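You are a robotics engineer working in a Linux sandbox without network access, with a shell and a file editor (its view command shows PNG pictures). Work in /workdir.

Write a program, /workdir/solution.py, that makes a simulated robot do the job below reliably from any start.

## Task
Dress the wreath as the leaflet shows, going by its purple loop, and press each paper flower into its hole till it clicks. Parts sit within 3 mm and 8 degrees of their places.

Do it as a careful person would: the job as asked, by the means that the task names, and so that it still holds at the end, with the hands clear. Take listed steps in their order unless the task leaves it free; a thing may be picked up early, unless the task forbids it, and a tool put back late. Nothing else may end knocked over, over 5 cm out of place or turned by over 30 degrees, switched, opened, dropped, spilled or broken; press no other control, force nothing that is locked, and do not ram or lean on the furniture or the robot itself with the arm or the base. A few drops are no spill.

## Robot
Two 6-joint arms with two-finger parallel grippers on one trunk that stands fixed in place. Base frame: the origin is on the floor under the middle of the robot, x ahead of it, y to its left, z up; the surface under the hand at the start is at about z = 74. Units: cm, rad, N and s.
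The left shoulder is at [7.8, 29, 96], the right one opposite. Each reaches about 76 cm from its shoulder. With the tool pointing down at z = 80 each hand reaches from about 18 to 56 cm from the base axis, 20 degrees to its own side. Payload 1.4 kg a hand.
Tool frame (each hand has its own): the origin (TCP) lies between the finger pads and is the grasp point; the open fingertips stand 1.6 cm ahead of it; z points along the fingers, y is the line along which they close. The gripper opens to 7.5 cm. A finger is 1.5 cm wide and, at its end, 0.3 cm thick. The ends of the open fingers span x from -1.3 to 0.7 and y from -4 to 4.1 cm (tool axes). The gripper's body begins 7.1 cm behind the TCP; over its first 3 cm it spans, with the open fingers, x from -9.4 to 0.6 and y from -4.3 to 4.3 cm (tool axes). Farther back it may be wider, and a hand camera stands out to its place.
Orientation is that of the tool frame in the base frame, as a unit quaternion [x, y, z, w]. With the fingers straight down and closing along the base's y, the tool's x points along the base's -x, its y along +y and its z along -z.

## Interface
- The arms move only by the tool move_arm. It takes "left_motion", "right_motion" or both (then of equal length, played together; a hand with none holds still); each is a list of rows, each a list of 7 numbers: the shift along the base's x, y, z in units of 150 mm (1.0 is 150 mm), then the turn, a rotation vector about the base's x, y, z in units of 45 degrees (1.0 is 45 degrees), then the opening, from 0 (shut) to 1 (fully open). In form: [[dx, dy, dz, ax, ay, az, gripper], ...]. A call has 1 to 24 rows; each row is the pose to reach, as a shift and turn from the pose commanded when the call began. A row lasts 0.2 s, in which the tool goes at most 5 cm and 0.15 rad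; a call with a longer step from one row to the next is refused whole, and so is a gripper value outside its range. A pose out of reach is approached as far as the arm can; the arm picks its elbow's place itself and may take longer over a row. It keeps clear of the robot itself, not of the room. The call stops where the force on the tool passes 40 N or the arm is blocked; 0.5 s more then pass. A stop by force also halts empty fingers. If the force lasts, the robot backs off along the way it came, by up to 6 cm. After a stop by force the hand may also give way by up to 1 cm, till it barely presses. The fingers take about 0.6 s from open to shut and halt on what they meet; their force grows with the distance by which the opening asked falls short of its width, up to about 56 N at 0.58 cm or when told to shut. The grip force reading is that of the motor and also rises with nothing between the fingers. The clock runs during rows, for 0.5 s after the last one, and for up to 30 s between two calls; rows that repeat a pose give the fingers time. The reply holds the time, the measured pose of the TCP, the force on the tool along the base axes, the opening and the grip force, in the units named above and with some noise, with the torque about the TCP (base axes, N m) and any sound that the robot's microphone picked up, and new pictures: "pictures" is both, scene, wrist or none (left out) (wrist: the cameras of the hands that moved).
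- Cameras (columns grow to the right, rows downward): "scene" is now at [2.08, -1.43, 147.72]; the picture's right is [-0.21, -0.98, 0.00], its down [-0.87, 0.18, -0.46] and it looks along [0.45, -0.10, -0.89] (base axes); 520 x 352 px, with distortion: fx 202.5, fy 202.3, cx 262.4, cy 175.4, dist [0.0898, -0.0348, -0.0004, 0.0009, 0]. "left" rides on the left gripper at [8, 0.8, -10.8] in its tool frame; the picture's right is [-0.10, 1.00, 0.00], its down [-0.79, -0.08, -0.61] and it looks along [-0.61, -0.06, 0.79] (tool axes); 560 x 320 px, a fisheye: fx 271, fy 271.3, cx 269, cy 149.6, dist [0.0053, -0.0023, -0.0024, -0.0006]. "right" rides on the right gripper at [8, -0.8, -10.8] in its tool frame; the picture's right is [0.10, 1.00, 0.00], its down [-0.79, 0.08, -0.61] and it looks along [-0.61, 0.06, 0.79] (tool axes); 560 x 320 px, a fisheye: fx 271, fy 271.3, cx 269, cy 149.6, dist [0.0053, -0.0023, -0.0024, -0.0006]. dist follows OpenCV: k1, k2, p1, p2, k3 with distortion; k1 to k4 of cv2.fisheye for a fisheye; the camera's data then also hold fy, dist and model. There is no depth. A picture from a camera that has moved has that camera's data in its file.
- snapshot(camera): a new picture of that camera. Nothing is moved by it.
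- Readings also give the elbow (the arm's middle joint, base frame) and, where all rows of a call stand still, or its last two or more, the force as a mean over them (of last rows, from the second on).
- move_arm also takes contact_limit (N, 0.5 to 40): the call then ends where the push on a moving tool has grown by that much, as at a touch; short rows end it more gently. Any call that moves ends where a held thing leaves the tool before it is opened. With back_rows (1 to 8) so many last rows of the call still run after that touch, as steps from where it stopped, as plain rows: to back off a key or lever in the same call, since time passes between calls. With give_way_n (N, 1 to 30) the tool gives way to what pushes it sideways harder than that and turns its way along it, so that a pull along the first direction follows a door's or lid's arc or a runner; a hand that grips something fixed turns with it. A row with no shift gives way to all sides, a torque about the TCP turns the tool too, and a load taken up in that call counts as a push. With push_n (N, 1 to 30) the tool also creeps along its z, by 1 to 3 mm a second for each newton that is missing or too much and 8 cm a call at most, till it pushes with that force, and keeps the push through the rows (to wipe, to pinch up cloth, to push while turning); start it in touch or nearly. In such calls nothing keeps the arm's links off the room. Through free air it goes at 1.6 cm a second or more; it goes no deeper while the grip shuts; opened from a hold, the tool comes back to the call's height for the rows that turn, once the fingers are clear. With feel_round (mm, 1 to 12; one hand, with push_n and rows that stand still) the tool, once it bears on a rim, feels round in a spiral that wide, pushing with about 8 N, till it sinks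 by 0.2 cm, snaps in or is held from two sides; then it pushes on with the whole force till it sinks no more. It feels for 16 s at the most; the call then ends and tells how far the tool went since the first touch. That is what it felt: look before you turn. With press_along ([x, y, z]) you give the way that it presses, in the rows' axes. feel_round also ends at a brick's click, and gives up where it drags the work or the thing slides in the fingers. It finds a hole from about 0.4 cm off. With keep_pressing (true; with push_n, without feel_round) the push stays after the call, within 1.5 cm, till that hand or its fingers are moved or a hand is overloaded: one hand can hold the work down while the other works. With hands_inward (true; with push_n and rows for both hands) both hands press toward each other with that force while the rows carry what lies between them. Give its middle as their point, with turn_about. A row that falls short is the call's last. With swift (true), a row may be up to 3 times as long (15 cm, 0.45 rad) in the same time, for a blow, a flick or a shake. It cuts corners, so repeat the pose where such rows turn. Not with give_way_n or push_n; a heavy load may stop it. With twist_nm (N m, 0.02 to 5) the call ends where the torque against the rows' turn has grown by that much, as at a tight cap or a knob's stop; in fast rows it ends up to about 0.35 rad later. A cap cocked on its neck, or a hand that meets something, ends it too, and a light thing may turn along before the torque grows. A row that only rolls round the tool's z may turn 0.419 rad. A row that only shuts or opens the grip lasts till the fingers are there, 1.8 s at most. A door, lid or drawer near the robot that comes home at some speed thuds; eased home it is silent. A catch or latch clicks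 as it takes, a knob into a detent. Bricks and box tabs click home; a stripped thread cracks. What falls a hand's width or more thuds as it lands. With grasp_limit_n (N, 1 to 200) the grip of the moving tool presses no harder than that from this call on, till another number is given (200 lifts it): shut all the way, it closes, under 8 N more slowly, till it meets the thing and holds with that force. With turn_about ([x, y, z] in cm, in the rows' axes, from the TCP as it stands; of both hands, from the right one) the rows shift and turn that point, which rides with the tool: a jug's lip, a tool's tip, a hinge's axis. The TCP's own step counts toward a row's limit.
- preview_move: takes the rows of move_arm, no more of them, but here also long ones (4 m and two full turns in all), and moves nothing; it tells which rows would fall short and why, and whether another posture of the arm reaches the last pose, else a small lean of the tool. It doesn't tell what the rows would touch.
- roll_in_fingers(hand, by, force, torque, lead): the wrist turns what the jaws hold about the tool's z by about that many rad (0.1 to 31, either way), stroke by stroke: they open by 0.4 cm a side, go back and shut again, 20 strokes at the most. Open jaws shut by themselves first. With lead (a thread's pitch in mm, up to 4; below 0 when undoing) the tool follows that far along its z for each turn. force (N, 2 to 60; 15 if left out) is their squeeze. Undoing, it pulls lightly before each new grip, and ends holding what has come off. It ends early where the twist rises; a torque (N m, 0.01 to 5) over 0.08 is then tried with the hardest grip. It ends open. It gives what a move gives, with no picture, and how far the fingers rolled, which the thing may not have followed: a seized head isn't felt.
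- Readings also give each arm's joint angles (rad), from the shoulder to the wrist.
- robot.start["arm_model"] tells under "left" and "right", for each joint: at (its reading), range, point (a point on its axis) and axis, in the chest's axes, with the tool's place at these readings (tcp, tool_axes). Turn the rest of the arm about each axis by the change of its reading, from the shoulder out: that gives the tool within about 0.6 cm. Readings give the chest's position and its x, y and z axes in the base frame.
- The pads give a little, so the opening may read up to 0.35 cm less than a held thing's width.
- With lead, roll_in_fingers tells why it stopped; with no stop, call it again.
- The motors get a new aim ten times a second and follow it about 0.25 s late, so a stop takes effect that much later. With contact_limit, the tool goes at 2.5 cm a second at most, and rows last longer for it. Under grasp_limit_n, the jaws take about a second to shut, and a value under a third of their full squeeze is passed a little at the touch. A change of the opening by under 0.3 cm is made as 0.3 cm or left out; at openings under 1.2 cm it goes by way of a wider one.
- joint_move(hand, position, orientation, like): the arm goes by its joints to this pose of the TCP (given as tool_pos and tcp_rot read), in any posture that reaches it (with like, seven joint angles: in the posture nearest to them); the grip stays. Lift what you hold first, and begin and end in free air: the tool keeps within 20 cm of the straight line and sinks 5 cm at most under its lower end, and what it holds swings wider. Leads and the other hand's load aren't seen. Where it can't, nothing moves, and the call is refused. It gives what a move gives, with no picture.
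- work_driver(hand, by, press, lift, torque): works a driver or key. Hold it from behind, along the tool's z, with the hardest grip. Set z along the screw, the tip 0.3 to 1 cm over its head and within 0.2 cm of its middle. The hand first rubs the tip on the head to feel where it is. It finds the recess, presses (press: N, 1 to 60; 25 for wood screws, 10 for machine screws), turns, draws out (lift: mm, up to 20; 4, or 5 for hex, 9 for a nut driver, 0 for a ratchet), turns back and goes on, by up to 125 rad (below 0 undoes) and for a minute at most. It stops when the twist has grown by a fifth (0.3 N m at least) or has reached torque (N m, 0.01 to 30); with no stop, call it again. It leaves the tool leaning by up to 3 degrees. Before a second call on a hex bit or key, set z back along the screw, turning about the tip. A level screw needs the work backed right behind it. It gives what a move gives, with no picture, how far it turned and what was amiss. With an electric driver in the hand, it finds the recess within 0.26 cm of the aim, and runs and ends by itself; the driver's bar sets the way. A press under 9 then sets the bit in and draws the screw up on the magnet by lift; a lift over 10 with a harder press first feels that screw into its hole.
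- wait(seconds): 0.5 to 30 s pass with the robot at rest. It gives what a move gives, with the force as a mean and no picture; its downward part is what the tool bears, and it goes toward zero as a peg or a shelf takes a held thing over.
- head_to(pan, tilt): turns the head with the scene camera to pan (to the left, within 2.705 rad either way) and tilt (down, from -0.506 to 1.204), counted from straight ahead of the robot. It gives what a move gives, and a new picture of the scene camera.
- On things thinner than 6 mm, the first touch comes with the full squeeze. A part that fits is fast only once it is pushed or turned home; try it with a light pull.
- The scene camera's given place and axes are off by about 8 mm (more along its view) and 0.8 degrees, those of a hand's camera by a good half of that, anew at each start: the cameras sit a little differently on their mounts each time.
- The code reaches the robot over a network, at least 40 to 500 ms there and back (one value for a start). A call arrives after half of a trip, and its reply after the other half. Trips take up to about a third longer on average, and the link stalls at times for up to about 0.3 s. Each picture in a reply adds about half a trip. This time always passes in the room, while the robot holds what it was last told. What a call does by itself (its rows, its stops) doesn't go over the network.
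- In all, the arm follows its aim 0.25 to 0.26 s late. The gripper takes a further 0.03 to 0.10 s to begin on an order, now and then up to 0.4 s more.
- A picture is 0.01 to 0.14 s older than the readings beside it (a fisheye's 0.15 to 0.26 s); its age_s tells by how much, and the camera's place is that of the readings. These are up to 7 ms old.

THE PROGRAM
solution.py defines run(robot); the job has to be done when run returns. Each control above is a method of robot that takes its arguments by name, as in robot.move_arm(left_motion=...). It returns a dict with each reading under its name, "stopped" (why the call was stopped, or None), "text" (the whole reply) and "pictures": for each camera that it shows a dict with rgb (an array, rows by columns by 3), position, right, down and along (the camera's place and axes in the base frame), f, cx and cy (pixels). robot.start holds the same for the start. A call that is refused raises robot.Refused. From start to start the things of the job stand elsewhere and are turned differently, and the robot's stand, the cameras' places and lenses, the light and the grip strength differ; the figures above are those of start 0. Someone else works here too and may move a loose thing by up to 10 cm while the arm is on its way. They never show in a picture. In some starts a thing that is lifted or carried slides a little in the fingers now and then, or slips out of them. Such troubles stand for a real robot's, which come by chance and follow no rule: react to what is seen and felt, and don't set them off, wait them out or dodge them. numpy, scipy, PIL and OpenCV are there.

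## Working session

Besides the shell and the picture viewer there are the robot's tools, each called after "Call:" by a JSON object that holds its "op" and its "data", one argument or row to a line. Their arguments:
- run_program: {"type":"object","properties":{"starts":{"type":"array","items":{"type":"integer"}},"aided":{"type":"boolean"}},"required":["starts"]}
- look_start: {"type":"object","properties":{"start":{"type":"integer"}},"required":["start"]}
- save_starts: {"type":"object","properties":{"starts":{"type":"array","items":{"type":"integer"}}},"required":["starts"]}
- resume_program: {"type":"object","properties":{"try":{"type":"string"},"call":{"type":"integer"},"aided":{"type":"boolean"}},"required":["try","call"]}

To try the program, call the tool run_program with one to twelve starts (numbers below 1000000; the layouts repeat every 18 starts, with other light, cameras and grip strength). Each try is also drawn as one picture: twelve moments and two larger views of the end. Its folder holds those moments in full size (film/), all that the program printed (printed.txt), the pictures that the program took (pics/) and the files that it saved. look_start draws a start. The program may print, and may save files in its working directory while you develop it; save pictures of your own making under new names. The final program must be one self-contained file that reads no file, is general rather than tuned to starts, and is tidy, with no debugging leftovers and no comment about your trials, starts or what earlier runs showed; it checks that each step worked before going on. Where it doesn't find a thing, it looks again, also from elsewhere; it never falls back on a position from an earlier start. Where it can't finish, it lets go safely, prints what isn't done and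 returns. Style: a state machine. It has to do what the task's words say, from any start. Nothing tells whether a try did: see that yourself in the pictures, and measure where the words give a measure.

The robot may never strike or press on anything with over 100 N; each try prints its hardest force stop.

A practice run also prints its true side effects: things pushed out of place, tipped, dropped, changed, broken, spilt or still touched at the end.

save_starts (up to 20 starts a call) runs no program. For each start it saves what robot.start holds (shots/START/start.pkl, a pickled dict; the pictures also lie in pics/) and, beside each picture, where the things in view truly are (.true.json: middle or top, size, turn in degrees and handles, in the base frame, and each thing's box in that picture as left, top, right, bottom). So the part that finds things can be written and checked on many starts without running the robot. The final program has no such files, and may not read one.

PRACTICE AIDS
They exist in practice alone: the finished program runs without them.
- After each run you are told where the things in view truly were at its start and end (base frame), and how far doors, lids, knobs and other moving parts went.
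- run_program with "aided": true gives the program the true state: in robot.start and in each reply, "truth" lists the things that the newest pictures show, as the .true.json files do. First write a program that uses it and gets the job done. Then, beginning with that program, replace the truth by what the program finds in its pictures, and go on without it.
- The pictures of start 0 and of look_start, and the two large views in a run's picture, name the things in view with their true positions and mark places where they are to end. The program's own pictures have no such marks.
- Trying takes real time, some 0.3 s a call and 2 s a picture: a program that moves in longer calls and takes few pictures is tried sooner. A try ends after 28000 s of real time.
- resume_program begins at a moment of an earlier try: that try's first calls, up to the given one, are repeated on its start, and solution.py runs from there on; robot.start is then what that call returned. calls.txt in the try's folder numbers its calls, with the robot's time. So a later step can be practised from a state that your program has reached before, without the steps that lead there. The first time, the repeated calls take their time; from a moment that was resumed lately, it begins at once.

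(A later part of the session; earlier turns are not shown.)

```bash
cd /workdir; cat src/p7_world.py src/p8_plan.py
```

```text
# ---------------------------------------------------------------- what is known of the table

@dataclass(eq=False)
class Flower:
    """A flower on the table, or in the tool's frame while it is held."""

    colour: str
    waist: np.ndarray  # the middle of its widest ring
    axis: np.ndarray = None  # from peg to bloom; None till a hand's camera has seen it
    tries: int = 0

    @property
    def kind(self):
        return KINDS[self.colour]

    @property
    def tip(self):
        return self.waist - self.kind.waist * self.axis

    def moved(self, x):
        """This flower, shifted and turned about its waist by six numbers."""
        return Flower(self.colour, self.waist + x[:3], turn(x[3:]) @ self.axis, self.tries)

    def distance(self, points):
        """Hands come from above, so the room under the bloom counts as taken."""
        kind, d = self.kind, points - self.waist
        if self.axis is None:
            return norm(lifted(d[..., :2], np.maximum(d[..., 2], 0))) - kind.width / 2 - 0.5
        d = np.stack([d, lifted(d[..., :2], np.maximum(d[..., 2], 0))])
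        along = d @ self.axis
        out = norm(d - along[..., None] * self.axis)
        crown = kind.height - kind.waist - 0.7
        return np.minimum(beyond(out - kind.width / 2 + 0.5, np.maximum(-along, along - crown)).min(0) - 0.5,
                          beyond(out[0] - 0.6, np.abs(along[0] + kind.waist / 2) - kind.waist / 2))


def beyond(*past):
    """Distance from a block, given how far a point lies past each of its bounds."""
    past = np.stack(past, -1)
    return norm(np.maximum(past, 0)) + np.minimum(past.max(-1), 0)


def box_distance(box, points):
    q = np.abs((points[..., :2] - box[:2]) @ rot(2, box[2])[:2, :2]) - box[3:5]
    return beyond(q[..., 0], q[..., 1], points[..., 2] - box[5])


def body_distance(points):
    """Distance from the plate that carries the arms, and from their shoulders."""
    x, y, z = points[..., 0], np.abs(points[..., 1]), points[..., 2]
    plate = beyond(x - 16.3, y - 44.2, np.maximum(z - PLATE_TOP, PLATE_BOTTOM - z))
    return np.minimum(plate, beyond(np.hypot(x - 6, y - 30) - 6, z - 102))


def resting_height(kind, tilt):
    """Height of a flower's waist over a level on which it rests at this tilt."""
    height, radius = np.vstack([[0, 0.1], kind.bloom + [0, 0.17], [kind.height, 0.7]]).T
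    tilt = np.asarray(tilt)[..., None]
    return ((kind.waist - height) * np.cos(tilt) + radius * np.abs(np.sin(tilt))).max(-1)


class World:
    """Where the wreath, the flowers and the other things are."""

    def __init__(self):
        self.ring = self.pattern = self.table = self.allowed = None
        self.boxes, self.boards, self.flowers, self.decoys = [], [], [], []
        self.seated = set()

    @property
    def holes(self):
        return hole_places(self.ring)

    def free_holes(self, colour):
        return [k for k in range(HOLES) if self.pattern[k] == colour and k not in self.seated]

    def in_hole(self, k):
        return Flower(self.pattern[k], self.holes[k] + (KINDS[self.pattern[k]].waist - PEG) * UP, UP)

    def missing(self):
        return HOLES - len(self.seated) - len(self.flowers)

    def ground(self, xy):
        """Height of the table or of the board under these points."""
        level = np.full(xy.shape[:-1], TABLE_Z)
        for board in self.boards:
            level[box_distance(np.r_[board, BOARD_HALF, 1], lifted(xy, 0)) < 0] = BOARD_TOP
        return level

    def distance(self, points):
        """Distance from the nearest thing on the table, exact up to a few cm."""
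        gap = points[..., 2] - TABLE_Z
        for box in self.boxes:
            gap = np.minimum(gap, box_distance(box, points) - 1)
        low = points[..., 2] < TABLE_Z + 10
        points, least = points[low], gap[low]
        ring = beyond(np.abs(norm(points[:, :2] - self.ring[:2]) - 11.5) - 4, points[:, 2] - RING_TOP - 0.1)
        loop = np.r_[placed(self.ring, np.array([[16.5, 0]]))[0], self.ring[2], 2, 2, RING_TOP - 0.4]
        for box in [loop] + [np.r_[board, BOARD_HALF, BOARD_TOP] for board in self.boards]:
            least = np.minimum(least, box_distance(box, points))
        for flower in self.flowers + [self.in_hole(k) for k in self.seated]:
            near = (np.abs(points[:, 0] - flower.waist[0]) < 8) & (np.abs(points[:, 1] - flower.waist[1]) < 8)
            least[near] = np.minimum(least[near], flower.distance(points[near]))
        gap[low] = np.minimum(least, ring)
        return gap

    def level(self, point):
        """Height of what a flower at this point rests on."""
        return RING_TOP if norm((self.holes - point)[:, :2]).min() < 1 else self.ground(point[None, :2])[0]

    def planted(self, flower):
        """Whether a flower stands with its peg in a hole."""
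        return flower.axis[2] > 0.95 and flower.tip[2] < self.level(flower.waist) - 0.6

    def rests(self, kind, waist):
        """The tilts at which a flower can rest here, and the heights of its waist."""
        tilts, level = np.array([0, kind.lying, kind.sideways, np.pi]), self.level(waist)
        return tilts, level + resting_height(kind, tilts) - PEG * (tilts == 0) * (level > TABLE_Z)

    def oddness(self, kind, waist, axis):
        """How unlike any way of resting a flower's pose is."""
        tilts, heights = self.rests(kind, waist)
        return min(10, np.min(((np.arccos(axis[2]) - tilts) / 0.17) ** 2 + ((waist[2] - heights) / 0.35) ** 2))

    def settle(self, flower, ray):
        """Draw a flower, as fitted along this line of sight, to the nearest pose in which it can rest."""
        tilt = np.arccos(flower.axis[2])
        rest, height = min(zip(*self.rests(flower.kind, flower.waist)), key=lambda rest: abs(rest[0] - tilt))
        if abs(rest - tilt) < 0.3:
            rise = height - flower.waist[2]
            flower.axis = direction(rest, bearing(flower.axis))
            flower.waist = flower.waist - ray * 0.6 * rise * (abs(rise) < 0.9)

    def note_furnishings(self, view):
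        table, tall, self.boxes = find_furnishings(view, self.ring)
        self.table = STEP * cv2.distanceTransform(table, cv2.DIST_L2, 3)
        front = behind_body(view, TABLE_Z, 4)
        self.allowed = (table | cv2.dilate(table * front, disc(16)) * front) * (PLAN[..., 0] < 83) > tall

    def note_blooms(self, view):
        """Bring the loose flowers up to date. Those that the scene camera misses give way to new ones."""
        seated = [self.in_hole(k) for k in self.seated]
        ranks = {flower: 9 if view.arm else 0.2 for flower in self.flowers}
        unseen = list(self.flowers)
        for strength, colour, place in find_blooms(view, self.allowed):
            def offset(flower):
                return norm(view.on_level(view.project(flower.waist), place[2]) - place) + 9 * (flower.colour != colour)

            if (any(offset(flower) < 2 for flower in seated) or sum(norm((decoy - place)[:2]) < 2 for decoy in self.decoys) > 1
                    or (view.arm and norm(place - view.position) > 40)):
                continue
            flower = min(unseen, key=offset, default=None)
            if flower and offset(flower) < 3:
                unseen.remove(flower)
                if offset(flower) > 1.5:
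                    flower.axis = None
            else:
                flower = Flower(colour, place)
            if flower.axis is None:
                flower.waist = place
            ranks[flower] = max(ranks.get(flower, 0), strength)
        ranked = sorted(ranks, key=ranks.get, reverse=True)
        self.flowers = [flower for colour in KINDS
                        for flower in [f for f in ranked if f.colour == colour][:len(self.free_holes(colour))]]

    def note_boards(self, view):
        dots = board_marks(view)[1]
        self.boards = [sharpen_board(dots, board) for board in self.boards]

    def note_hole(self, k, seen):
        """Turn the ring a part of the way to where a hand's camera shows one of its holes."""
        self.ring = self.ring + [0, 0, 0.3 * wrap(bearing(seen[:2] - self.ring[:2]) - bearing(self.holes[k, :2] - self.ring[:2]))]

    def stray_leaves(self, view):
        """The share of the wreath's green that shows where the wreath is not taken to be."""
        green, radius = (from_above(view, view.tints["green"], RING_TOP) > 0.7) * self.allowed, norm(PLAN - self.ring[:2])
        green = opened(green * (radius < 26), 1)
        return green[np.abs(radius - 11.7) > 5].sum() / (green.sum() + 100)


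def ring_level(view):
    """The height at which the ring's top appears in a close view, by the spacing of the nearest eyelets."""
    seen = view.on_level(find_eyelets(view), RING_TOP)
    seen = seen[norm(seen - view.position) < 24]
    scales = norm(seen[:, None] - seen)[np.triu_indices(len(seen), 1)] / (2 * RING_RADIUS * np.sin(PITCH / 2))
    drops = (1 / scales[np.abs(scales - 1) < 0.07] - 1) * (view.position[2] - RING_TOP)
    return RING_TOP - (drops.sum() + 0.07) / (len(drops) + 0.5)


def see_bloom(view, hold):
    """The held flower, moved to where the hand's camera shows its bloom."""
    p, R = view.arm.pose()
    glimpse = Glimpse(view, hold.colour, p + R @ hold.waist, reaches=[0])
    hold = hold.moved(np.r_[0, -hold.waist[1], 0, 0, 0, 0])

    def misses(x):
        flower = hold.moved(x)
        return np.r_[(glimpse.draw(p + R @ flower.waist, R @ flower.axis) - glimpse.seen).ravel(), x * [7, 50, 7, 10, 36, 10]]

    return hold.moved(least_squares(misses, np.zeros(6), max_nfev=15, ftol=1e-3).x)


def see_hold(view, hold):
    hold = see_bloom(view, hold)
    return see_peg(view, hold, clarity=0.42) or hold


def see_peg(view, hold, clarity=0.25):
    """The held flower, turned and shifted so that its peg lies where it shows. None if it does not show clearly."""
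    p, R = view.arm.pose()
    seen, strength = locate_peg(view, p + R @ hold.tip, R @ hold.axis)

    def misses(x):
        flower = hold.moved(x)
        off = landmarks(view, p + R @ flower.tip, R @ flower.axis) - seen
        return np.r_[off[0] / 0.1, off[1] / 0.6, x / [0.06, 0.06, 0.06, 0.08, 0.08, 0.08]]

    return hold.moved(least_squares(misses, np.zeros(6)).x) if strength > clarity else None


def see_contact(view, hold, hole):
    """How far beyond and beside the eyelet's middle the held flower's tip appears, and whether the ring hides it."""
    p, R = view.arm.pose()
    tip, axis = p + R @ hold.tip, R @ hold.axis
    middle, _ = locate_eyelet(view, hole, tip, axis, 0.9)
    ahead, aside, _ = (view.on_level(view.project(tip), hole[2]) - middle) @ rot(2, bearing(hole - view.position))
    hidden = sample(leafiness(view), view.project(tip + np.outer([0.05, 0.1, 0.15], axis))).mean() > 0.5
    return ahead, aside, hidden and ahead < -0.55 and abs(aside) < 0.35


# ---------------------------------------------------------------- planning

# The hand as balls. A finger's rows are x, z and radius; the palm's are x, y, z and radius.
FINGER = np.array([[0.5, 1.4, 0.2], [-0.3, 1.4, 0.2], [0.45, 0.7, 0.28], [-0.8, 0.7, 0.28], [0.45, 0, 0.35], [-1.3, 0, 0.35],
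                   [-2, -0.75, 0.45], [0.3, -1.5, 0.55], [-1.2, -1.5, 0.55], [-2.7, -1.5, 0.55], [-3.4, -2.35, 0.65],
                   [0.1, -3.2, 0.75], [-2.1, -3.2, 0.75], [-4.1, -3.2, 0.75], [-5.15, -4.35, 0.8], [0, -5.5, 0.9],
                   [-3, -5.5, 0.9], [-6.2, -5.5, 0.9]])
PALM = np.array([[x, y, -6.5, 1.4] for x in (-0.4, -4.4, -8.3) for y in (-3.8, 0, 3.8)]
                + [[-4.4, 0, -11, 4.5], [-4.4, 0, -16.6, 4], [3.5, 0, -12, 1.3], [8.7, -1, -11.7, 1.7], [8.7, 1, -11.7, 1.7]])

# Costs have no unit: a comfortable pose costs about 1.
HOPELESS = 16
DETOUR = 6  # laying a flower down to take it anew
SLANTS = np.radians(np.arange(20, 57, 6))  # angles between the fingers and a flower's axis at which its peg shows
HOVER = 5.5
PRESS_FORCES = (21, 26, 31)

Grasp = namedtuple("Grasp", "p R way opening cost numbers")  # the way leads from the grasp up to where the hand waits


def balls(arm, a, p, R, opening):
    """Centres and radii of balls that fill the hand and the wrist."""
    parts = np.vstack([np.c_[FINGER[:, 0], side * FINGER[:, 2], FINGER[:, 1:]] for side in (1, -1)] + [PALM])
    sides = np.r_[np.repeat([1, -1], len(FINGER)), np.zeros(len(PALM))]
    local = parts[:, :3] + np.asarray(opening)[..., None, None] / 2 * np.outer(sides, [0, 1, 0])
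    pitch_joint, wrist = np.moveaxis(arm.chain.joints(a)[..., 1:, :], -2, 0)
    motor = wrist - 5.5 * (rot(2, a[..., 0]) @ rot(1, a[..., 1:4].sum(-1)))[..., 0]
    centres = np.concatenate([p[..., None, :] + local @ np.swapaxes(R, -1, -2), np.stack([motor, pitch_joint], -2)], -2)
    return centres, np.r_[parts[:, 3], 3.2, 4]


def pinch(gap, scale=0.35):
    """The cost of passing this close."""
    return np.exp(-np.maximum(gap, 0) / scale) + 2 * np.maximum(-gap, 0) / scale


def joint_cost(arm, a):
    room = np.minimum(a - arm.chain.limits[:, 0], arm.chain.limits[:, 1] - a) / [0.15, 0.15, 0.4, 0.15, 0.15, 0.15]
    return 3 * (np.clip(1 - room, 0, 1) ** 2).sum(-1) + HOPELESS * (room.min(-1) < 0.05) + np.maximum(-room, 0).sum(-1)


def body_cost(arm, a, opening, margin=0.0):
    """The robot keeps clear of itself by its own readings, so these count here."""
    centres, radii = balls(arm, a, *arm.chain.forward(a), opening)
    return 4 * pinch((body_distance(centres) - radii).min(-1) - margin - 0.5, 0.5)


def pose_cost(world, arm, p, R, opening, margin=0.0):
    """How hard these poses are to reach, and how close to other things they bring the hand."""
    a = arm.solve(p, R)
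    cost = joint_cost(arm, a) + 2 * norm(arm.pose(a)[0] - p)
    for failed in arm.failures:
        cost += 4 * np.exp(-norm(a - failed) ** 2 / 0.1)
    near = cost < 2 * HOPELESS
    a, opening = a[near], np.broadcast_to(opening, cost.shape)[near]
    centres, radii = balls(arm, a, p[near], R[near], opening)
    cost[near] += 0.6 * pinch(world.distance(centres) - radii - margin).sum(-1) + body_cost(arm, a, opening, margin)
    return np.where(near, cost, cost + HOPELESS)


def sight_cost(world, target, eye, reaches, width):
    """What stands between a camera and what it is to see."""
    points = target[..., None, :] + np.array(reaches)[:, None] * unit(eye - target)[..., None, :]
    return pinch(np.minimum(world.distance(points), body_distance(points)) - width).max(-1)


def plan_route(world, arm, goal, hold):
    """Angles on the way to a goal: straight through joint space, bowed where that would come too close."""
    def path(bow, t):
        return arm.angles + t[:, None] * (goal - arm.angles) + (4 * t * (1 - t))[:, None] * bow[..., None, :]

    def cost(bow):
        a = path(bow, np.linspace(0.04, 0.96, 14))
        p, R = arm.pose(a)
        centres, radii = balls(arm, a, p, R, arm.opening)
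        gaps = (np.min([centres[..., 2] - TABLE_Z - 6] + [box_distance(box, centres) - 2 for box in world.boxes], 0) - radii).min(-1)
        total = joint_cost(arm, a) + body_cost(arm, a, arm.opening, 1.0)
        if hold:
            tip = p + R @ hold.tip
            gaps = np.minimum(gaps, tip[..., 2] - TABLE_Z - 6)
            total += 0.3 * pinch(on_plan(world.table, tip[..., :2]) - 3, 2) + 0.1 * np.maximum(tip[..., 2] - TABLE_Z - 10, 0)
        return (total + 4 * pinch(gaps, 0.6)).mean(-1) + 2 * norm(bow)

    bow = np.zeros((1, 6))
    if cost(bow)[0] > 0.3:
        bow = np.vstack([bow, search(cost, [-0.3, -0.6, -0.6, -0.6, -0.5, -0.5], [0.3, 0.3, 0.6, 0.6, 0.5, 0.5], 300)[0]])
    bow = bow[cost(bow).argmin()]
    return path(bow, np.array([0.15, 0.35, 0.6, 0.85]) if bow.any() else np.zeros(0))


VIEW_BOUNDS = np.array([[-0.7, -0.9, -2, -0.35, -0.35, 14], [1.3, 0.9, 2, 0.35, -0.05, 40]])


def viewing(arm, target, x):
    """Tool poses and lines of sight for rows of pitch, swing, roll, the target's place in the picture and its range."""
    R = rot(2, bearing(target - arm.chain.base)) @ rot(1, np.pi - x[..., 0]) @ rot(0, x[..., 1]) @ rot(2, x[..., 2])
    place, axes = arm.camera_mount()
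    ray = apply(R @ axes, unit(lifted(x[..., 3:5], 1)))
    return target - x[..., 5:] * ray - R @ place, R, ray


def view_cost(world, arm, p, R):
    return pose_cost(world, arm, p, R, arm.FULL_OPENING, 1.5) + pinch((p + 1.6 * R[..., 2])[..., 2] - TABLE_Z - 8)


def plan_view(world, arm, target, distance, other_ray=None):
    """Angles for a look at a place: from above, or across an earlier line of sight."""
    def cost(x):
        p, R, ray = viewing(arm, target, x)
        aim = 3 * (1 + ray[:, 2]) if other_ray is None else 6 * (ray @ other_ray - 0.65) ** 2 + 6 * (ray[:, 2] + 0.75) ** 2
        return (view_cost(world, arm, p, R) + aim + ((x[:, 5] - distance) / 10) ** 2
                + sight_cost(world, target, target - ray, [5, 7, 10], 1.5) + 0.15 * norm(arm.solve(p, R) - arm.angles))

    return arm.solve(*viewing(arm, target, search(cost, *VIEW_BOUNDS)[0])[:2])


def plan_calibration(world, arm, count=7):
    """Angles for looks at the whole ring, as unlike each other as can be."""
    low, high = VIEW_BOUNDS * [0.8, 0.7, 0.8, 0.4, 1, 0] + [[0, 0, 0, 0, 0.08, 23], [0, 0, 0, 0, -0.15, 36]]
    p, R, ray = viewing(arm, lifted(world.ring[:2], RING_TOP), RANDOM.uniform(low, high, (4000, 6)))
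    a = arm.solve(p, R)[(view_cost(world, arm, p, R) < 0.4) & (ray[:, 2] < -0.6) & (p[:, 2] > TABLE_Z + 11)]
    chosen = [a[norm(a - a.mean(0)).argmin()]]
    while len(chosen) < count:
        chosen.append(a[norm((a[:, None] - np.array(chosen)) * [2, 2, 2, 1, 1, 0.7]).min(1).argmax()])
    return sorted(chosen, key=lambda angles: angles[5])


def holding(hold, heading, tilt=0.0):
    """Tool axes that tilt the held flower toward a heading, about the closing line."""
    side = unit([0, 1, 0] - hold.axis[1] * hold.axis)
    return rot(2, heading) @ rot(1, tilt) @ np.array([np.cross(side, hold.axis), side, hold.axis])


def plan_insertion(world, arm, hold, k):
    """The cost and the heading of the best way to set this flower into a hole."""
    headings = np.radians(np.arange(0, 360, 4))
    hole, R = world.holes[k], holding(hold, headings)
    p, opening = hole - PEG * UP - R @ hold.tip, hold.kind.width + 0.8
    above = arm.solve(p + (HOVER + PEG) * UP, R)
    home = arm.solve(p, R)
    sight = arm.camera_mount()[0] - hold.tip
    cost = (pose_cost(world, arm, p, R, opening) + body_cost(arm, arm.pressing(home, hold.tip, PRESS_FORCES[1]), opening)
            + 0.5 * joint_cost(arm, above) + 0.2 * (above[:, 4] ** 2 + above[:, 5] ** 2) + 10 * np.maximum(1 - home[:, 2], 0) ** 2
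            + 1.2 * sight_cost(world, hole, hole + R @ sight, [3, 4, 5, 6.5], 0.7)
            + 0.5 * ((np.arccos(unit(sight) @ hold.axis) - 0.98) / 0.1) ** 2 + (hold.axis[1] / 0.3) ** 2)
    return cost.min(), headings[cost.argmin()]


def insertion_costs(world, arm, k, slants=SLANTS):
    """What filling this hole would cost, for each slant of the flower in the fingers."""
    holds = (Flower(world.pattern[k], np.array([0, 0, 0.7]), direction(np.pi - slant, np.pi)) for slant in slants)
    return np.array([plan_insertion(world, arm, hold, k)[0] for hold in holds])


def plan_order(world, arms):
    """The order of the holes: the easiest in which the finished wreath could be taken apart, reversed."""
    def cost(k):
        trial.seated = set(range(HOLES)) - {k, *order}
        return min(insertion_costs(trial, arm, k, SLANTS[2:5]).min() for arm in arms)

    trial, order = copy.copy(world), []
    trial.flowers = []
    while len(order) < HOLES:
        order.insert(0, min(set(range(HOLES)) - set(order), key=cost))
    return order


def slant_of(axis):
    """The angle from the fingers to a held flower's peg, positive toward the camera."""
    return np.arctan2(-axis[..., 0], -axis[..., 2])


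def rolling_cost(kind):
    """What it adds that a flower comes to rest off its peg."""
    return DETOUR * (kind.sideways / 2.2) ** 2


def detour_cost(outlook, kind, slant):
    """The cost of going on by way of the table: from most grips a flower can be laid on its peg, else on its side."""
    def laying(tilt):
        return np.minimum(np.abs(slant - tilt - 0.1), np.abs(slant + tilt - 0.1)) ** 2 / 0.3

    best = min(costs.min() for costs in outlook.values())
    return best + DETOUR + np.minimum(laying(kind.lying + 0.2), rolling_cost(kind) + laying(kind.sideways))


def plan_grasp(world, arm, flower, outlook, near=None):
    """The best grasp, with what follows it.

    Its numbers are heading, lean, side tilt, opening, offset, depth and the angle of the way to the fingers."""
    planted = world.planted(flower)
    balanced = flower.axis[2] > 0.95 and not planted  # on its peg's tip, so that a touch fells it

    def pose(x):
        R = rot(2, x[..., 0]) @ rot(0, x[..., 2]) @ rot(1, np.pi - x[..., 1])
        way = -(R @ rot(1, x[..., 6]))[..., 2]
        return flower.waist - apply(R[..., 1:], x[..., 4:6]) + 0.15 * R[..., 0], R, 5.8 * way / np.maximum(way[..., 2:], 0.6)

    def cost(x):
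        p, R, way = pose(x)
        axis, eye = flower.axis @ R, p + R @ arm.camera_mount()[0]
        slant, skew, side, opening, offset = slant_of(axis), axis[:, 1], x[:, 2], x[:, 3], x[:, 4]
        total = (np.minimum(np.interp(slant, SLANTS, outlook[arm], 99, 99) + 99 * (np.abs(skew) > 0.4), detour_cost(outlook, flower.kind, slant))
                 + (60 if planted else 6) * skew ** 2 + 20 * skew ** 4 + 2 * side ** 2 + (30 if balanced else 2) * offset ** 2
                 + 3 * (x[:, 5] - 0.45) ** 2 + 2 * (x[:, 6] - x[:, 1] / 2) ** 2 + 2 * np.maximum(5.5 - way[:, 2], 0)
                 + (30 if balanced else 4) * pinch((opening - flower.kind.width) / 2, 0.3))
        worst = pose_cost(world, arm, p, R, opening)
        fair = total + worst < np.percentile(total + worst, 30) + 1
        for share in (0.3, 0.6, 1):
            worst[fair] = np.maximum(worst[fair], pose_cost(world, arm, (p + share * way)[fair], R[fair], opening[fair]))
        hidden = sum(sight_cost(world, flower.waist, eye + share * way, [5.2, 7, 9], 1.0) for share in (0, 1))
        return total + worst + 2 * hidden + 99 * ~fair

    radial = bearing(flower.waist - arm.chain.base)
    low = np.array([radial - 2.5, -0.8, -0.7, flower.kind.width + 0.5, -0.6, 0.2, -0.6])
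    high = np.array([radial + 2.5, 1.05, 0.7, arm.FULL_OPENING, 0.6, 1.3, 0.6])
    if near:
        reach = np.array([0.25, 0.15, 0.15, 2, 1, 1, 0.3])
        low, high = np.maximum(low, near.numbers - reach), np.minimum(high, near.numbers + reach)
    x, value = search(cost, low, high, 600 if near else 12000)
    return Grasp(*pose(x), x[3], value, x)


def plan_lay_down(world, arm, hold, outlook):
    """The cost and the pose of laying the held flower where it can be taken in a better grip."""
    kind = hold.kind

    def pose(x):
        R = holding(hold, x[..., 2], x[..., 3])
        level = world.ground(x[..., :2])
        waist = lifted(x[..., :2], level + resting_height(kind, x[..., 3]))
        p = waist - R @ hold.waist
        lowest = p[..., 2] + 1.6 * R[..., 2, 2] - 0.7 * np.abs(R[..., 2, 0]) - 3 * np.abs(R[..., 2, 1])
        return p + np.maximum(level + 0.3 - lowest, 0.1)[..., None] * UP, R, level

    def cost(x):
        p, R, level = pose(x)
        on_peg = np.abs(x[:, 3]) < 1.53
        tilt = np.where(on_peg, kind.lying, kind.sideways)
        waist = lifted(x[:, :2], level + resting_height(kind, tilt))
        around = lifted(x[:, None, :2] + circle([0.1, 3.6], 8), level[:, None] + 1.5)
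        uneven = np.abs(world.distance(around) - 1.5).sum(1) + pinch(on_plan(world.table, x[:, :2]) - 5, 1.5) * 3
        slant = np.where(on_peg, x[:, 4], tilt - 0.5)
        again = stance(x[:, 2] + np.pi * (x[:, 3] < 0), slant - tilt)
        rest = np.min([pose_cost(world, taker, waist - 0.8 * again[..., 2], again, kind.width + 2)
                       + np.where(on_peg, np.interp(slant, SLANTS, costs), rolling_cost(kind) + costs.min())
                       for taker, costs in outlook.items()], 0)
        return (pose_cost(world, arm, p, R, kind.width + 1.2) + 0.5 * joint_cost(arm, arm.solve(p + 6 * UP, R)) + rest + uneven
                + ((np.abs(x[:, 3]) - tilt) / 0.25) ** 2 + 0.015 * norm(p - arm.pose()[0]))

    x0, y0 = arm.chain.base[:2]
    slant, found = slant_of(hold.axis), []
    for sign in (1, -1):
        tilts = np.clip(np.sort(sign * (slant - np.array([-0.85, 1.1]))), 0.6, kind.sideways + 0.3)
        if np.ptp(tilts) > 0.05:
            tilts = np.sort(sign * tilts)
            found.append(search(cost, [20, y0 - 55, -np.pi, tilts[0], SLANTS[0]], [x0 + 58, y0 + 55, np.pi, tilts[1], SLANTS[-1]], 12000))
    x, value = min(found, key=lambda result: result[1])
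    return value, *pose(x)[:2]
```

```bash
cd /workdir; cat src/p4_wreath.py src/p5_flowers.py src/p6_survey.py
```

```text
# ---------------------------------------------------------------- wreath and calibration

PITCH = 2 * np.pi / HOLES


def hole_places(ring):
    """The holes, clockwise from the loop, of a ring given as x, y and the loop's bearing."""
    a = ring[2] - PITCH * (np.arange(HOLES) + 0.5)
    return np.c_[ring[0] + RING_RADIUS * np.cos(a), ring[1] + RING_RADIUS * np.sin(a), np.full(HOLES, RING_TOP)]


def number_eyelets(view, loop):
    """Pixels and numbers of the eyelets in a view of most of the ring, wherever that lies."""
    pixels = find_eyelets(view)
    if len(pixels) < 7:
        return None
    P = view.on_level(pixels, RING_TOP)[:, :2]
    trios = P[np.array(list(itertools.combinations(range(len(P)), 3)))]
    chords = trios[:, 1:] - trios[:, :1]
    centres = trios[:, 0] + apply(np.linalg.pinv(chords), (chords ** 2).sum(-1) / 2)
    radii = norm(centres - trios[:, 0])
    misses = np.abs(norm(P - centres[:, None]) - radii[:, None])
    best = np.argmin(np.minimum(misses, 0.7).sum(1) + 99 * (np.abs(radii / RING_RADIUS - 1) > 0.2))
    near = misses[best] < 0.9
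    pixels, steps = pixels[near], (loop - bearing(P[near] - centres[best])) / PITCH - 0.5
    phase = np.angle(np.exp(2j * np.pi * steps).sum()) / (2 * np.pi)
    numbers = np.round(steps - phase).astype(int) % HOLES
    ring = np.r_[centres[best], loop - phase * PITCH]
    while len(numbers) >= 7:
        holes = hole_places(ring)[numbers] - view.position
        fit = least_squares(lambda x: (view.pixels((holes - x[:3]) @ turn(x[3:]) @ view.axes) - pixels).ravel(),
                            np.zeros(6), loss="soft_l1", f_scale=0.5)
        errors = norm(fit.fun.reshape(-1, 2))
        if errors.max() < 0.8:
            return pixels, numbers, ring
        pixels, numbers = np.delete(pixels, errors.argmax(), 0), np.delete(numbers, errors.argmax())
    return None


def find_fingertips(views):
    """Pixels of the two open fingertips: what stays grey while the background changes."""
    arm, view, zoom = views[0].arm, views[0], 4
    place, axes = arm.mount
    stack = np.array([v.rgb for v in views], np.float32)
    warmth = np.median((stack.max(-1) - stack[..., 2]) / (stack.max(-1) + 10), 0)
    tips = []
    for tip in FINGERTIPS:
        guess = view.pixels((tip - place) @ axes)
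        back = unit(view.pixels((tip - [0, 0, 1.5] - place) @ axes) - guess)
        x, y = (guess - 36).astype(int)
        crop = cv2.resize(warmth[y:y + 90, x:x + 72], None, fx=zoom, fy=zoom, interpolation=cv2.INTER_CUBIC)
        _, labels, stats, _ = cv2.connectedComponentsWithStats((crop < np.percentile(crop, [5, 60]).mean()).astype(np.uint8))
        finger = (np.argwhere(labels == 1 + stats[1:, 4].argmax())[:, ::-1] - 1.5) / zoom + [x, y]
        depth = finger @ back
        end = np.sort(depth)[8]
        middle = finger[depth < end + 4].mean(0)
        tips.append(middle + back * (end - middle @ back))
    return np.array(tips)


def fit_arm(arm, sights, tips=None):
    """Fit an arm's errors to sights of the ring: (view, pixels, numbers, ring as first seen).

    The ring may have been moved once between two of them. Gives its last pose and the misfit in pixels."""
    count = len(arm.SPREAD)
    usual = arm.chain.inverse(np.array([32.0, 20.0 * arm.sense, 92.0]), stance(0.0, 0.0))

    def misses(x, moved_at):
        errors, out = x[:count] * arm.SPREAD, []
        for i, (view, pixels, numbers, _) in enumerate(sights):
            position, axes = arm.camera(view.angles, view.heading, errors)
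            ring = x[count:count + 3] + (x[count + 3:] if i < moved_at else 0)
            miss = view.pixels((hole_places(ring)[numbers] - position) @ axes) - pixels
            out.append((miss - 0.8 * miss.mean(0)).ravel() / 0.3)
        if tips is not None:
            place, axes = arm.camera_mount(errors)
            out.append((sights[0][0].pixels((FINGERTIPS - place) @ axes) - tips).ravel() / 1.5)
        out.append((arm.pose(usual, 0.0, errors)[0] - arm.chain.forward(usual)[0]) / 0.6)  # the readings' own claim
        return np.concatenate(out + [x[:count], x[count + 3:] * [0.1, 0.1, 10]])

    def fit(moved_at):
        start = np.r_[arm.errors / arm.SPREAD, sights[-1][3], 0, 0, 0]
        return least_squares(misses, start, args=(moved_at,), max_nfev=15)

    best = fit(0)
    if np.mean(best.fun ** 2) > 1.5:
        best = min([best] + [fit(i) for i in range(1, len(sights))], key=lambda f: f.cost + 30 * f.x[-3:].any())
    arm.errors = best.x[:count] * arm.SPREAD
    return best.x[count:count + 3], np.sqrt(np.mean(best.fun ** 2))


# ---------------------------------------------------------------- flowers

def direction(tilt, azimuth):
    return np.stack([np.sin(tilt) * np.cos(azimuth), np.sin(tilt) * np.sin(azimuth), np.cos(tilt)], -1)


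def lathe(profile, tip, axis, count=16):
    """Points on the circles of a profile, for one pose or an array of them."""
    side = unit(np.cross(axis, [0.8, 0.6, 0.1]))[..., None, :]
    height, angle = grid(np.arange(len(profile)), np.arange(count) * 2 * np.pi / count)
    spokes = np.cos(angle)[:, None] * side + np.sin(angle)[:, None] * np.cross(axis[..., None, :], side)
    return tip[..., None, :] + profile[height, :1] * axis[..., None, :] + profile[height, 1:] * spokes


class Glimpse:
    """The part of a view that shows one flower."""

    SPOTS = np.stack(grid(*[np.linspace(-3.2, 3.2, 33)] * 2), -1)  # cm, across the line of sight
    NORMALS = rot(2, np.arange(32) * np.pi / 16)[:, :2, 0].T

    def __init__(self, view, colour, guess, doubt=0.1, reaches=(3.2, 2.8, 2.6, 2.6, 2.6)):
        self.kind, self.eye = KINDS[colour], view.position
        self.doubt = doubt  # how far off the camera's pose may be
        self.range = norm(guess - self.eye)
        tint = view.tints[colour] * view.clear
        for reach in reaches:
            self.ray = unit(guess - self.eye)
            self.across = np.linalg.svd(self.ray[None])[2][1:]
            pixels = view.project(guess + self.SPOTS @ self.across)
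            bloom = sample(tint, pixels) ** 3 * (norm(self.SPOTS) < reach)
            guess = guess + bloom @ self.SPOTS @ self.across / (bloom.sum() + 0.1)
        self.clear = sample(view.clear, pixels)
        self.seen = np.array([sample(view.tints[name], pixels) for name in (colour, "calyx")]) * self.clear
        self.good = 30 < bloom.sum() < 500 and self.clear[norm(self.SPOTS) < 2].mean() > 0.6

    def cover(self, points, swell=0.0):
        """The silhouette of the points' convex hull, widened by the swell."""
        flat = self.range * ((points - self.eye) @ self.across.T) / ((points - self.eye) @ self.ray)[..., None]
        outside = (self.SPOTS @ self.NORMALS - (flat @ self.NORMALS).max(-2, keepdims=True)).max(-1)
        return 0.5 - 0.5 * np.tanh((outside - swell) / 0.2)

    def draw(self, waist, axis, swell=0.0):
        """Where bloom and calyx would show, for flowers in these poses."""
        tip = waist - self.kind.waist * axis
        bloom, calyx = self.cover(lathe(self.kind.bloom, tip, axis), swell), self.cover(lathe(CALYX_PROFILE, tip, axis))
        below = 0.5 + 0.5 * np.tanh(axis @ self.ray / 0.1)[..., None]
        return np.stack([bloom * (1 - calyx * below), calyx * (1 - bloom * (1 - below))], -2) * self.clear


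def fit_flower(glimpses, guess, oddness):
    """The waist and axis that explain the glimpses best, allowing for how odd a pose is.

    Also gives how far the last glimpse is off, and how much of the drawing shows in the worst one."""
    across = np.vstack([g.across for g in glimpses])
    sights = np.concatenate([g.across @ g.eye for g in glimpses])
    waist = np.linalg.solve(across.T @ across + 0.003 * np.eye(3), sights @ across + 0.003 * guess)
    slips = sights - across @ waist  # each view may be a little off
    seen, doubts = np.array([g.seen for g in glimpses]), np.repeat([g.doubt for g in glimpses], 2)

    def draw(waist, axis, swell, slips):
        return np.stack([g.draw(waist + slip @ g.across, axis, swell) for g, slip in zip(glimpses, slips.reshape(-1, 2))], -3)

    def misses(x):
        return np.r_[(draw(x[:3], unit(x[3:6]), x[6], x[7:]) - seen).ravel(),
                     (x[:3] - guess) / 3, 10 * (norm(x[3:6]) - 1), x[6] / 0.3, x[7:] / doubts]

    count = np.arange(150)
    axes = direction(np.arccos(1 - count / 74.5), 2.4 * count)
    costs = ((draw(waist, axes, 0.0, slips) - seen) ** 2).sum((1, 2, 3))
    first = axes[costs.argmin()]
    second = axes[np.argmin(costs + 1e6 * (axes @ first > 0.8))]
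    fits = [least_squares(misses, np.r_[waist, axis, 0, slips], max_nfev=12, ftol=1e-3) for axis in (first, second, UP)]
    x = min(fits, key=lambda fit: fit.cost + oddness(fit.x[:3], unit(fit.x[3:6]))).x
    drawn = draw(x[:3], unit(x[3:6]), x[6], x[7:])
    return x[:3], unit(x[3:6]), x[-2:] @ across[-2:], ((drawn * seen).sum((1, 2)) / (drawn ** 2).sum((1, 2))).min()


def outline(pixels, spacing=1.0):
    """Evenly spaced points round a convex hull, with their outward normals."""
    hull = cv2.convexHull(pixels.astype(np.float32))[:, 0]
    hull = np.vstack([hull, hull[:1]])
    run = np.r_[0, np.cumsum(norm(np.diff(hull, axis=0)))]
    at = np.arange(0, run[-1], spacing)
    points = np.c_[np.interp(at, run, hull[:, 0]), np.interp(at, run, hull[:, 1])]
    along = unit(np.roll(points, -1, 0) - np.roll(points, 1, 0))
    return points, along[:, ::-1] * [1, -1]


def landmarks(view, tip, axis):
    """Pixels of a peg's tip and of the point of its collar's rim that is nearest to the camera."""
    toward = view.position - tip
    rim = tip + COLLAR_PROFILE[0] @ [axis, unit(toward - (toward @ axis) * axis)]
    return view.project(np.array([tip, rim]))


def locate_peg(view, tip, axis, reach=8):
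    """The landmarks of a peg near where it is expected, from the edges of collar and peg, and their strength."""
    r, g, b = cv2.split(cv2.GaussianBlur(view.rgb, (0, 0), 0.6))
    image = np.dstack([np.sqrt(r + g + b) / 5, 10 * (g - r) / (g + r + 20), 6 * (g - b) / (g + b + 20)])
    end, rim = landmarks(view, tip, axis)
    up = unit(rim - end)

    def edges(profile):
        points, normals = outline(view.project(lathe(profile, tip, axis)))
        lower = normals @ up < 0.3
        return points[lower], normals[lower]

    def steps(points, normals):
        return sample(image, points + normals) - sample(image, points - normals)

    points, normals = edges(COLLAR_PROFILE)
    shifts = np.stack(grid(*[np.arange(-reach, reach + 0.1, 0.5)] * 2), -1)
    shift = shifts[np.argmax(np.tanh(steps(points + shifts[:, None], normals)[..., 0]).mean(1) - 0.002 * norm(shifts) ** 2)]
    points, normals = edges(PEG_PROFILE)
    share = np.clip((rim - points) @ up / (norm(rim - end) - 3), 0, 1)[:, None]
    across, swing, along = grid(np.arange(-1.5, 1.6, 0.5), np.arange(-3, 3.1, 0.25), np.arange(-7, 5.1, 0.25))
    side = up[::-1] * [1, -1]
    moved = points + shift + (across[:, None, None] + swing[:, None, None] * share) * side + along[:, None, None] * share * up
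    inside = sample(image, moved - 1.5 * normals)[..., 1:]  # a peg has one hue throughout
    strength = (np.tanh(norm(steps(moved, normals))) - 0.6 * np.tanh(norm(inside - inside.mean(1, keepdims=True)))).mean(1)
    best = np.argmax(strength - 0.01 * across ** 2 - 0.002 * swing ** 2 - 0.0005 * along ** 2)
    return np.array([end + (across[best] + swing[best]) * side + along[best] * up, rim]) + shift, strength[best]


def leafiness(view):
    r, g, _ = cv2.split(view.rgb)
    return np.clip(10 * (g - r) / (g + r + 10), 0, 1)


def locate_eyelet(view, hole, tip, axis, reach):
    """The middle of the eyelet near a place, behind a held flower, and how much of its rim shows."""
    green = leafiness(view)
    image = np.dstack([green, 1 - green])
    for profile in (PEG_PROFILE + [-0.05, 0.06], np.vstack([PEG_PROFILE[2:] + [0, 0.06], COLLAR_PROFILE]), CALYX_PROFILE):
        cv2.fillConvexPoly(image, cv2.convexHull(view.project(lathe(profile, tip, axis)).round().astype(np.int32)), (0, 0))
    spots = lifted(np.stack(grid(*[np.arange(-reach, reach, 0.04)] * 2), -1), 0)
    spots = spots[norm(spots) < reach]
    probes = hole + spots[:, None] + lifted(circle([0.75, 0.53, 0.15], 24), 0)
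    around, rim, middle = np.split(sample(image, view.project(probes)), 3, axis=1)
    fit = (around[..., 0] * rim[..., 1]).mean(1) * (1 - middle[..., 0].mean(1))
    best = np.argmax(fit - 0.1 * (norm(spots) / reach) ** 2)
    return hole + spots[best], fit[best]


# ---------------------------------------------------------------- the table, as seen from above

STEP = 0.25
PLAN = np.stack(np.meshgrid(np.arange(10, 100, STEP), np.arange(-90, 90, STEP), indexing="ij"), -1)


def from_above(view, image, z):
    """An image of the view, laid flat at this height."""
    return sample(image, view.project(lifted(PLAN, z)))


def on_plan(image, xy):
    return sample(image, (xy - PLAN[0, 0])[..., ::-1] / STEP)


def blur(image, cm):
    return cv2.GaussianBlur(image, (0, 0), cm / STEP)


def disc(cm):
    return cv2.getStructuringElement(cv2.MORPH_ELLIPSE, (int(cm / STEP) | 1,) * 2)


def opened(mask, cm):
    """What is left of a mask without its parts narrower than this."""
    return cv2.morphologyEx(mask.astype(np.uint8), cv2.MORPH_OPEN, disc(cm))


def patches(mask):
    """The connected parts of a mask, largest first."""
    _, labels, stats, _ = cv2.connectedComponentsWithStats(mask.astype(np.uint8))
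    return (labels == 1 + i for i in np.argsort(-stats[1:, 4]))


def peaks(image, level, reach):
    """Indices of an image's local maxima over a level, highest first."""
    found = np.argwhere((image > level) & (image >= cv2.dilate(image, disc(2 * reach))))
    return found[np.argsort(-image[tuple(found.T)])]


def find_ring(view, last=None):
    """The wreath's x, y and the bearing of its loop."""
    wood = view.tints["wood"]
    cover = blur(from_above(view, 1 - wood + view.tints["green"], RING_TOP), 0.5)
    band, bare = circle([8.5, 10.8, 13], 24), circle([3, 6, 17.5], 24)
    centre, cost = search(lambda x: (on_plan(cover, x[:, None] + bare) - on_plan(cover, x[:, None] + band)).mean(1),
                          [20, -50], [75, 50])
    radius = norm(PLAN - centre)
    purple = blur(from_above(view, view.tints["purple"], RING_TOP - 0.7), 1.0) * (np.abs(radius - 16.5) < 3)
    if cost > -0.5 or (purple.max() < 0.1 and last is None):
        return None
    if purple.max() < 0.1:
        return np.r_[centre, last[2]]
    near = norm(PLAN - PLAN[tuple(peaks(purple, 0, 1)[0])]) < 4
    return np.r_[centre, bearing(purple[near] @ (PLAN[near] - centre))]


def read_leaflet(view, ring):
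    """The colours that the leaflet shows, clockwise from its loop, or None."""
    up, y = np.meshgrid(np.arange(42, -6, -STEP), np.arange(60, -60, -STEP), indexing="ij")
    pixels = view.project(np.dstack([ring[0] + 25 + 0.35 * up, ring[1] + y, TABLE_Z + 0.94 * up]))
    r, g, b = cv2.split(blur(sample(view.rgb, pixels), 0.25) + 1)
    shares = {colour: blur(sample(view.tints[colour], pixels), 0.5) for colour in KINDS}
    leaves = cv2.morphologyEx(((g > r) & (g > 1.2 * b)).astype(np.uint8), cv2.MORPH_CLOSE, disc(4))
    for patch in itertools.islice(patches(leaves), 3):
        inside = cv2.fillConvexPoly(np.zeros(up.shape, np.float32), cv2.convexHull(np.argwhere(patch.T)), 1)
        discs = [spot[::-1] for colour in KINDS if colour != "white"
                 for spot in peaks(blur(shares[colour] * inside, 0.5), 0.3, 1.2)]
        if len(discs) < 8:
            continue
        centre, size, angle = cv2.fitEllipse(np.array(discs, np.float32))
        frame = rot(2, np.radians(angle))[:2, :2]
        shape = frame @ np.diag(size) @ frame.T / 2
        around = circle([1.3, 1.45, 1.6], 120)
        purple = sample(blur(np.minimum(r, b) / g, 0.8), centre + around @ shape).reshape(3, -1).sum(0)
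        loop = bearing(around[purple.argmax()])
        steps = (bearing((discs - np.array(centre)) @ np.linalg.inv(shape)) - loop) / PITCH - 0.5
        phase = np.exp(2j * np.pi * steps).mean()
        angles = loop + PITCH * (np.arange(HOLES) + 0.5 + np.angle(phase) / (2 * np.pi))
        spots = centre + np.c_[np.cos(angles), np.sin(angles)] @ shape
        read = np.array([sample(share, spots) for share in shares.values()])
        if phase.real > 0.4 and read.max(0).min() > 0.4:
            return [list(KINDS)[i] for i in read.argmax(0)]
    return None


def find_furnishings(view, ring):
    """Masks of the table's top and of the tall things at its back, and boxes round these.

    A box is x, y, yaw, half length, half width and top."""
    wood = from_above(view, view.tints["wood"] * (view.rgb.sum(-1) > 130), TABLE_Z) > 0.8
    wreath = norm(PLAN - ring[:2]) < 18
    top = next(patch for patch in patches(opened(wood | wreath, 3)) if patch[wreath].any())
    table = cv2.fillConvexPoly(np.zeros(top.shape, np.uint8), cv2.convexHull(np.argwhere(top.T)), 1)
    things = cv2.morphologyEx((~wood & ~wreath).astype(np.uint8), cv2.MORPH_CLOSE, disc(1.5)) * table
    tall, boxes = np.zeros_like(table), []
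    for leaflet in itertools.islice(patches(cv2.morphologyEx(things, cv2.MORPH_OPEN, np.ones((int(16 / STEP) | 1,) * 2))), 1):
        x, y = PLAN[leaflet].T
        foot = y[x < x.min() + 4]
        boxes += [[x.min() + back + 8, (foot.min() + foot.max()) / 2, 0, 8, np.ptp(foot) / 2, TABLE_Z + top]
                  for back, top in ((0.5, 6), (2, 15), (4.5, 32))]  # it leans back
        tall[leaflet] = 1
    for patch in patches(opened(things > cv2.dilate(tall, disc(2)), 5.3)):
        if PLAN[patch][:, 0].max() > ring[0] + 35:
            centre, size, angle = cv2.minAreaRect(PLAN[patch].astype(np.float32))
            boxes.append([*centre, np.radians(angle), size[0] / 2, size[1] / 2, TABLE_Z + 10])
            tall |= cv2.dilate(patch.astype(np.uint8), disc(3)) & things
    return table, tall, np.array(boxes).reshape(-1, 6)


BOARD_HOLES = BOARD_PITCH * np.stack(grid([-1.5, -0.5, 0.5, 1.5], [-0.5, 0.5]), -1)


def board_marks(view):
    """Two maps at the boards' height: the redder wood that they are made of, and dark dots."""
    r, g, b = cv2.split(blur(from_above(view, view.rgb, BOARD_TOP), 0.2) + 5)
    wood = from_above(view, view.tints["wood"] * view.clear, BOARD_TOP) > 0.9
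    wood = cv2.erode(wood.astype(np.float32), disc(1))
    red = np.log(r / g) - 0.45 * np.log(g / b)
    red = np.clip((red - blur(red * wood, 8) / (blur(wood, 8) + 1e-3)) / 0.05, -1, 1) * wood
    light = np.log(r + g + b)
    around = np.min([np.roll(light, shift, (0, 1)) for shift in circle([0.8 / STEP], 8).round().astype(int)], 0)
    return blur(red, 0.3), blur(np.clip((around - light) / 0.15, 0, 1) * (blur(wood, 1) > 0.5), 0.25)


def shows_hole(view, place):
    """Whether a board has an empty hole at this place."""
    return on_plan(board_marks(view)[1], place[:2] + circle([0, 0.3, 0.6], 8)).max() > 0.2


def sharpen_board(dots, board):
    """A board's pose, drawn to the holes that show."""
    def cost(x):
        return 0.01 * norm((x - board) * [1, 1, 30]) ** 2 - on_plan(dots, placed(x, BOARD_HOLES)).sum(1)

    return search(cost, board - [2, 2, 0.1], board + [2, 2, 0.1], 3000)[0]


def find_boards(view, table, known):
    """The poses of the two boards. A known pose stands unless another fits much better."""
    red, dots = board_marks(view)
    near_dots, boards = blur(cv2.dilate(dots, disc(1.5)), 0.5), []
    inner = np.stack(grid(np.linspace(-12.5, 12.5, 9), [-5, 0, 5]), -1)
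    outer = np.vstack([np.stack(grid(np.linspace(-12, 12, 9), [-7, 7]), -1), np.stack(grid([-15.5, 15], [-4, 0, 4]), -1)])

    def cost(x):
        taken = sum(9 * (norm(x[:, :2] - board[:2]) < 24) for board in boards)
        return taken + sum(weight * on_plan(image, placed(x, points)).mean(1) for weight, image, points in
                           ((1, red, outer), (-1, red * table, inner), (-3, near_dots * table, BOARD_HOLES)))

    for _ in range(2):
        poses = np.array([search(cost, [20, -60, -1.6], [70, 60, 1.6], 30000)[0], *known])
        costs = cost(poses) - 0.4 * (np.arange(len(poses)) > 0)
        if costs.min() < -0.6:
            boards.append(sharpen_board(dots, poses[costs.argmin()]))
    return boards


def behind_body(view, z, margin):
    """Where the robot's own body hides this level from the camera."""
    points = lifted(PLAN, z)
    return body_distance(points + (view.position - points) * min(1, (PLATE_TOP - z) / (view.position[2] - z))) < margin


def find_blooms(view, allowed):
    """Strength, colour and place of every spot that looks like a bloom."""
    z, found = TABLE_Z + 2.8, []
    clear = from_above(view, view.clear, z) * ~behind_body(view, z, 0.4)
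    fringe = blur(from_above(view, view.tints["purple"] + view.tints["blue"], z), 1.5)  # these mix with wood to grey
    for colour in KINDS:
        tint = (from_above(view, view.tints[colour], z) * clear).astype(np.float32)
        spot = blur(tint, 1.0) - (2.0 * blur(tint, 3.0) + fringe if colour == "white" else 0.6 * blur(tint, 3.0))
        found += [(spot[i, j], colour, lifted(PLAN[i, j], z)) for i, j in peaks(spot, 0.15, 2.2) if allowed[i, j]]
    return sorted(found, key=lambda bloom: -bloom[0])
```

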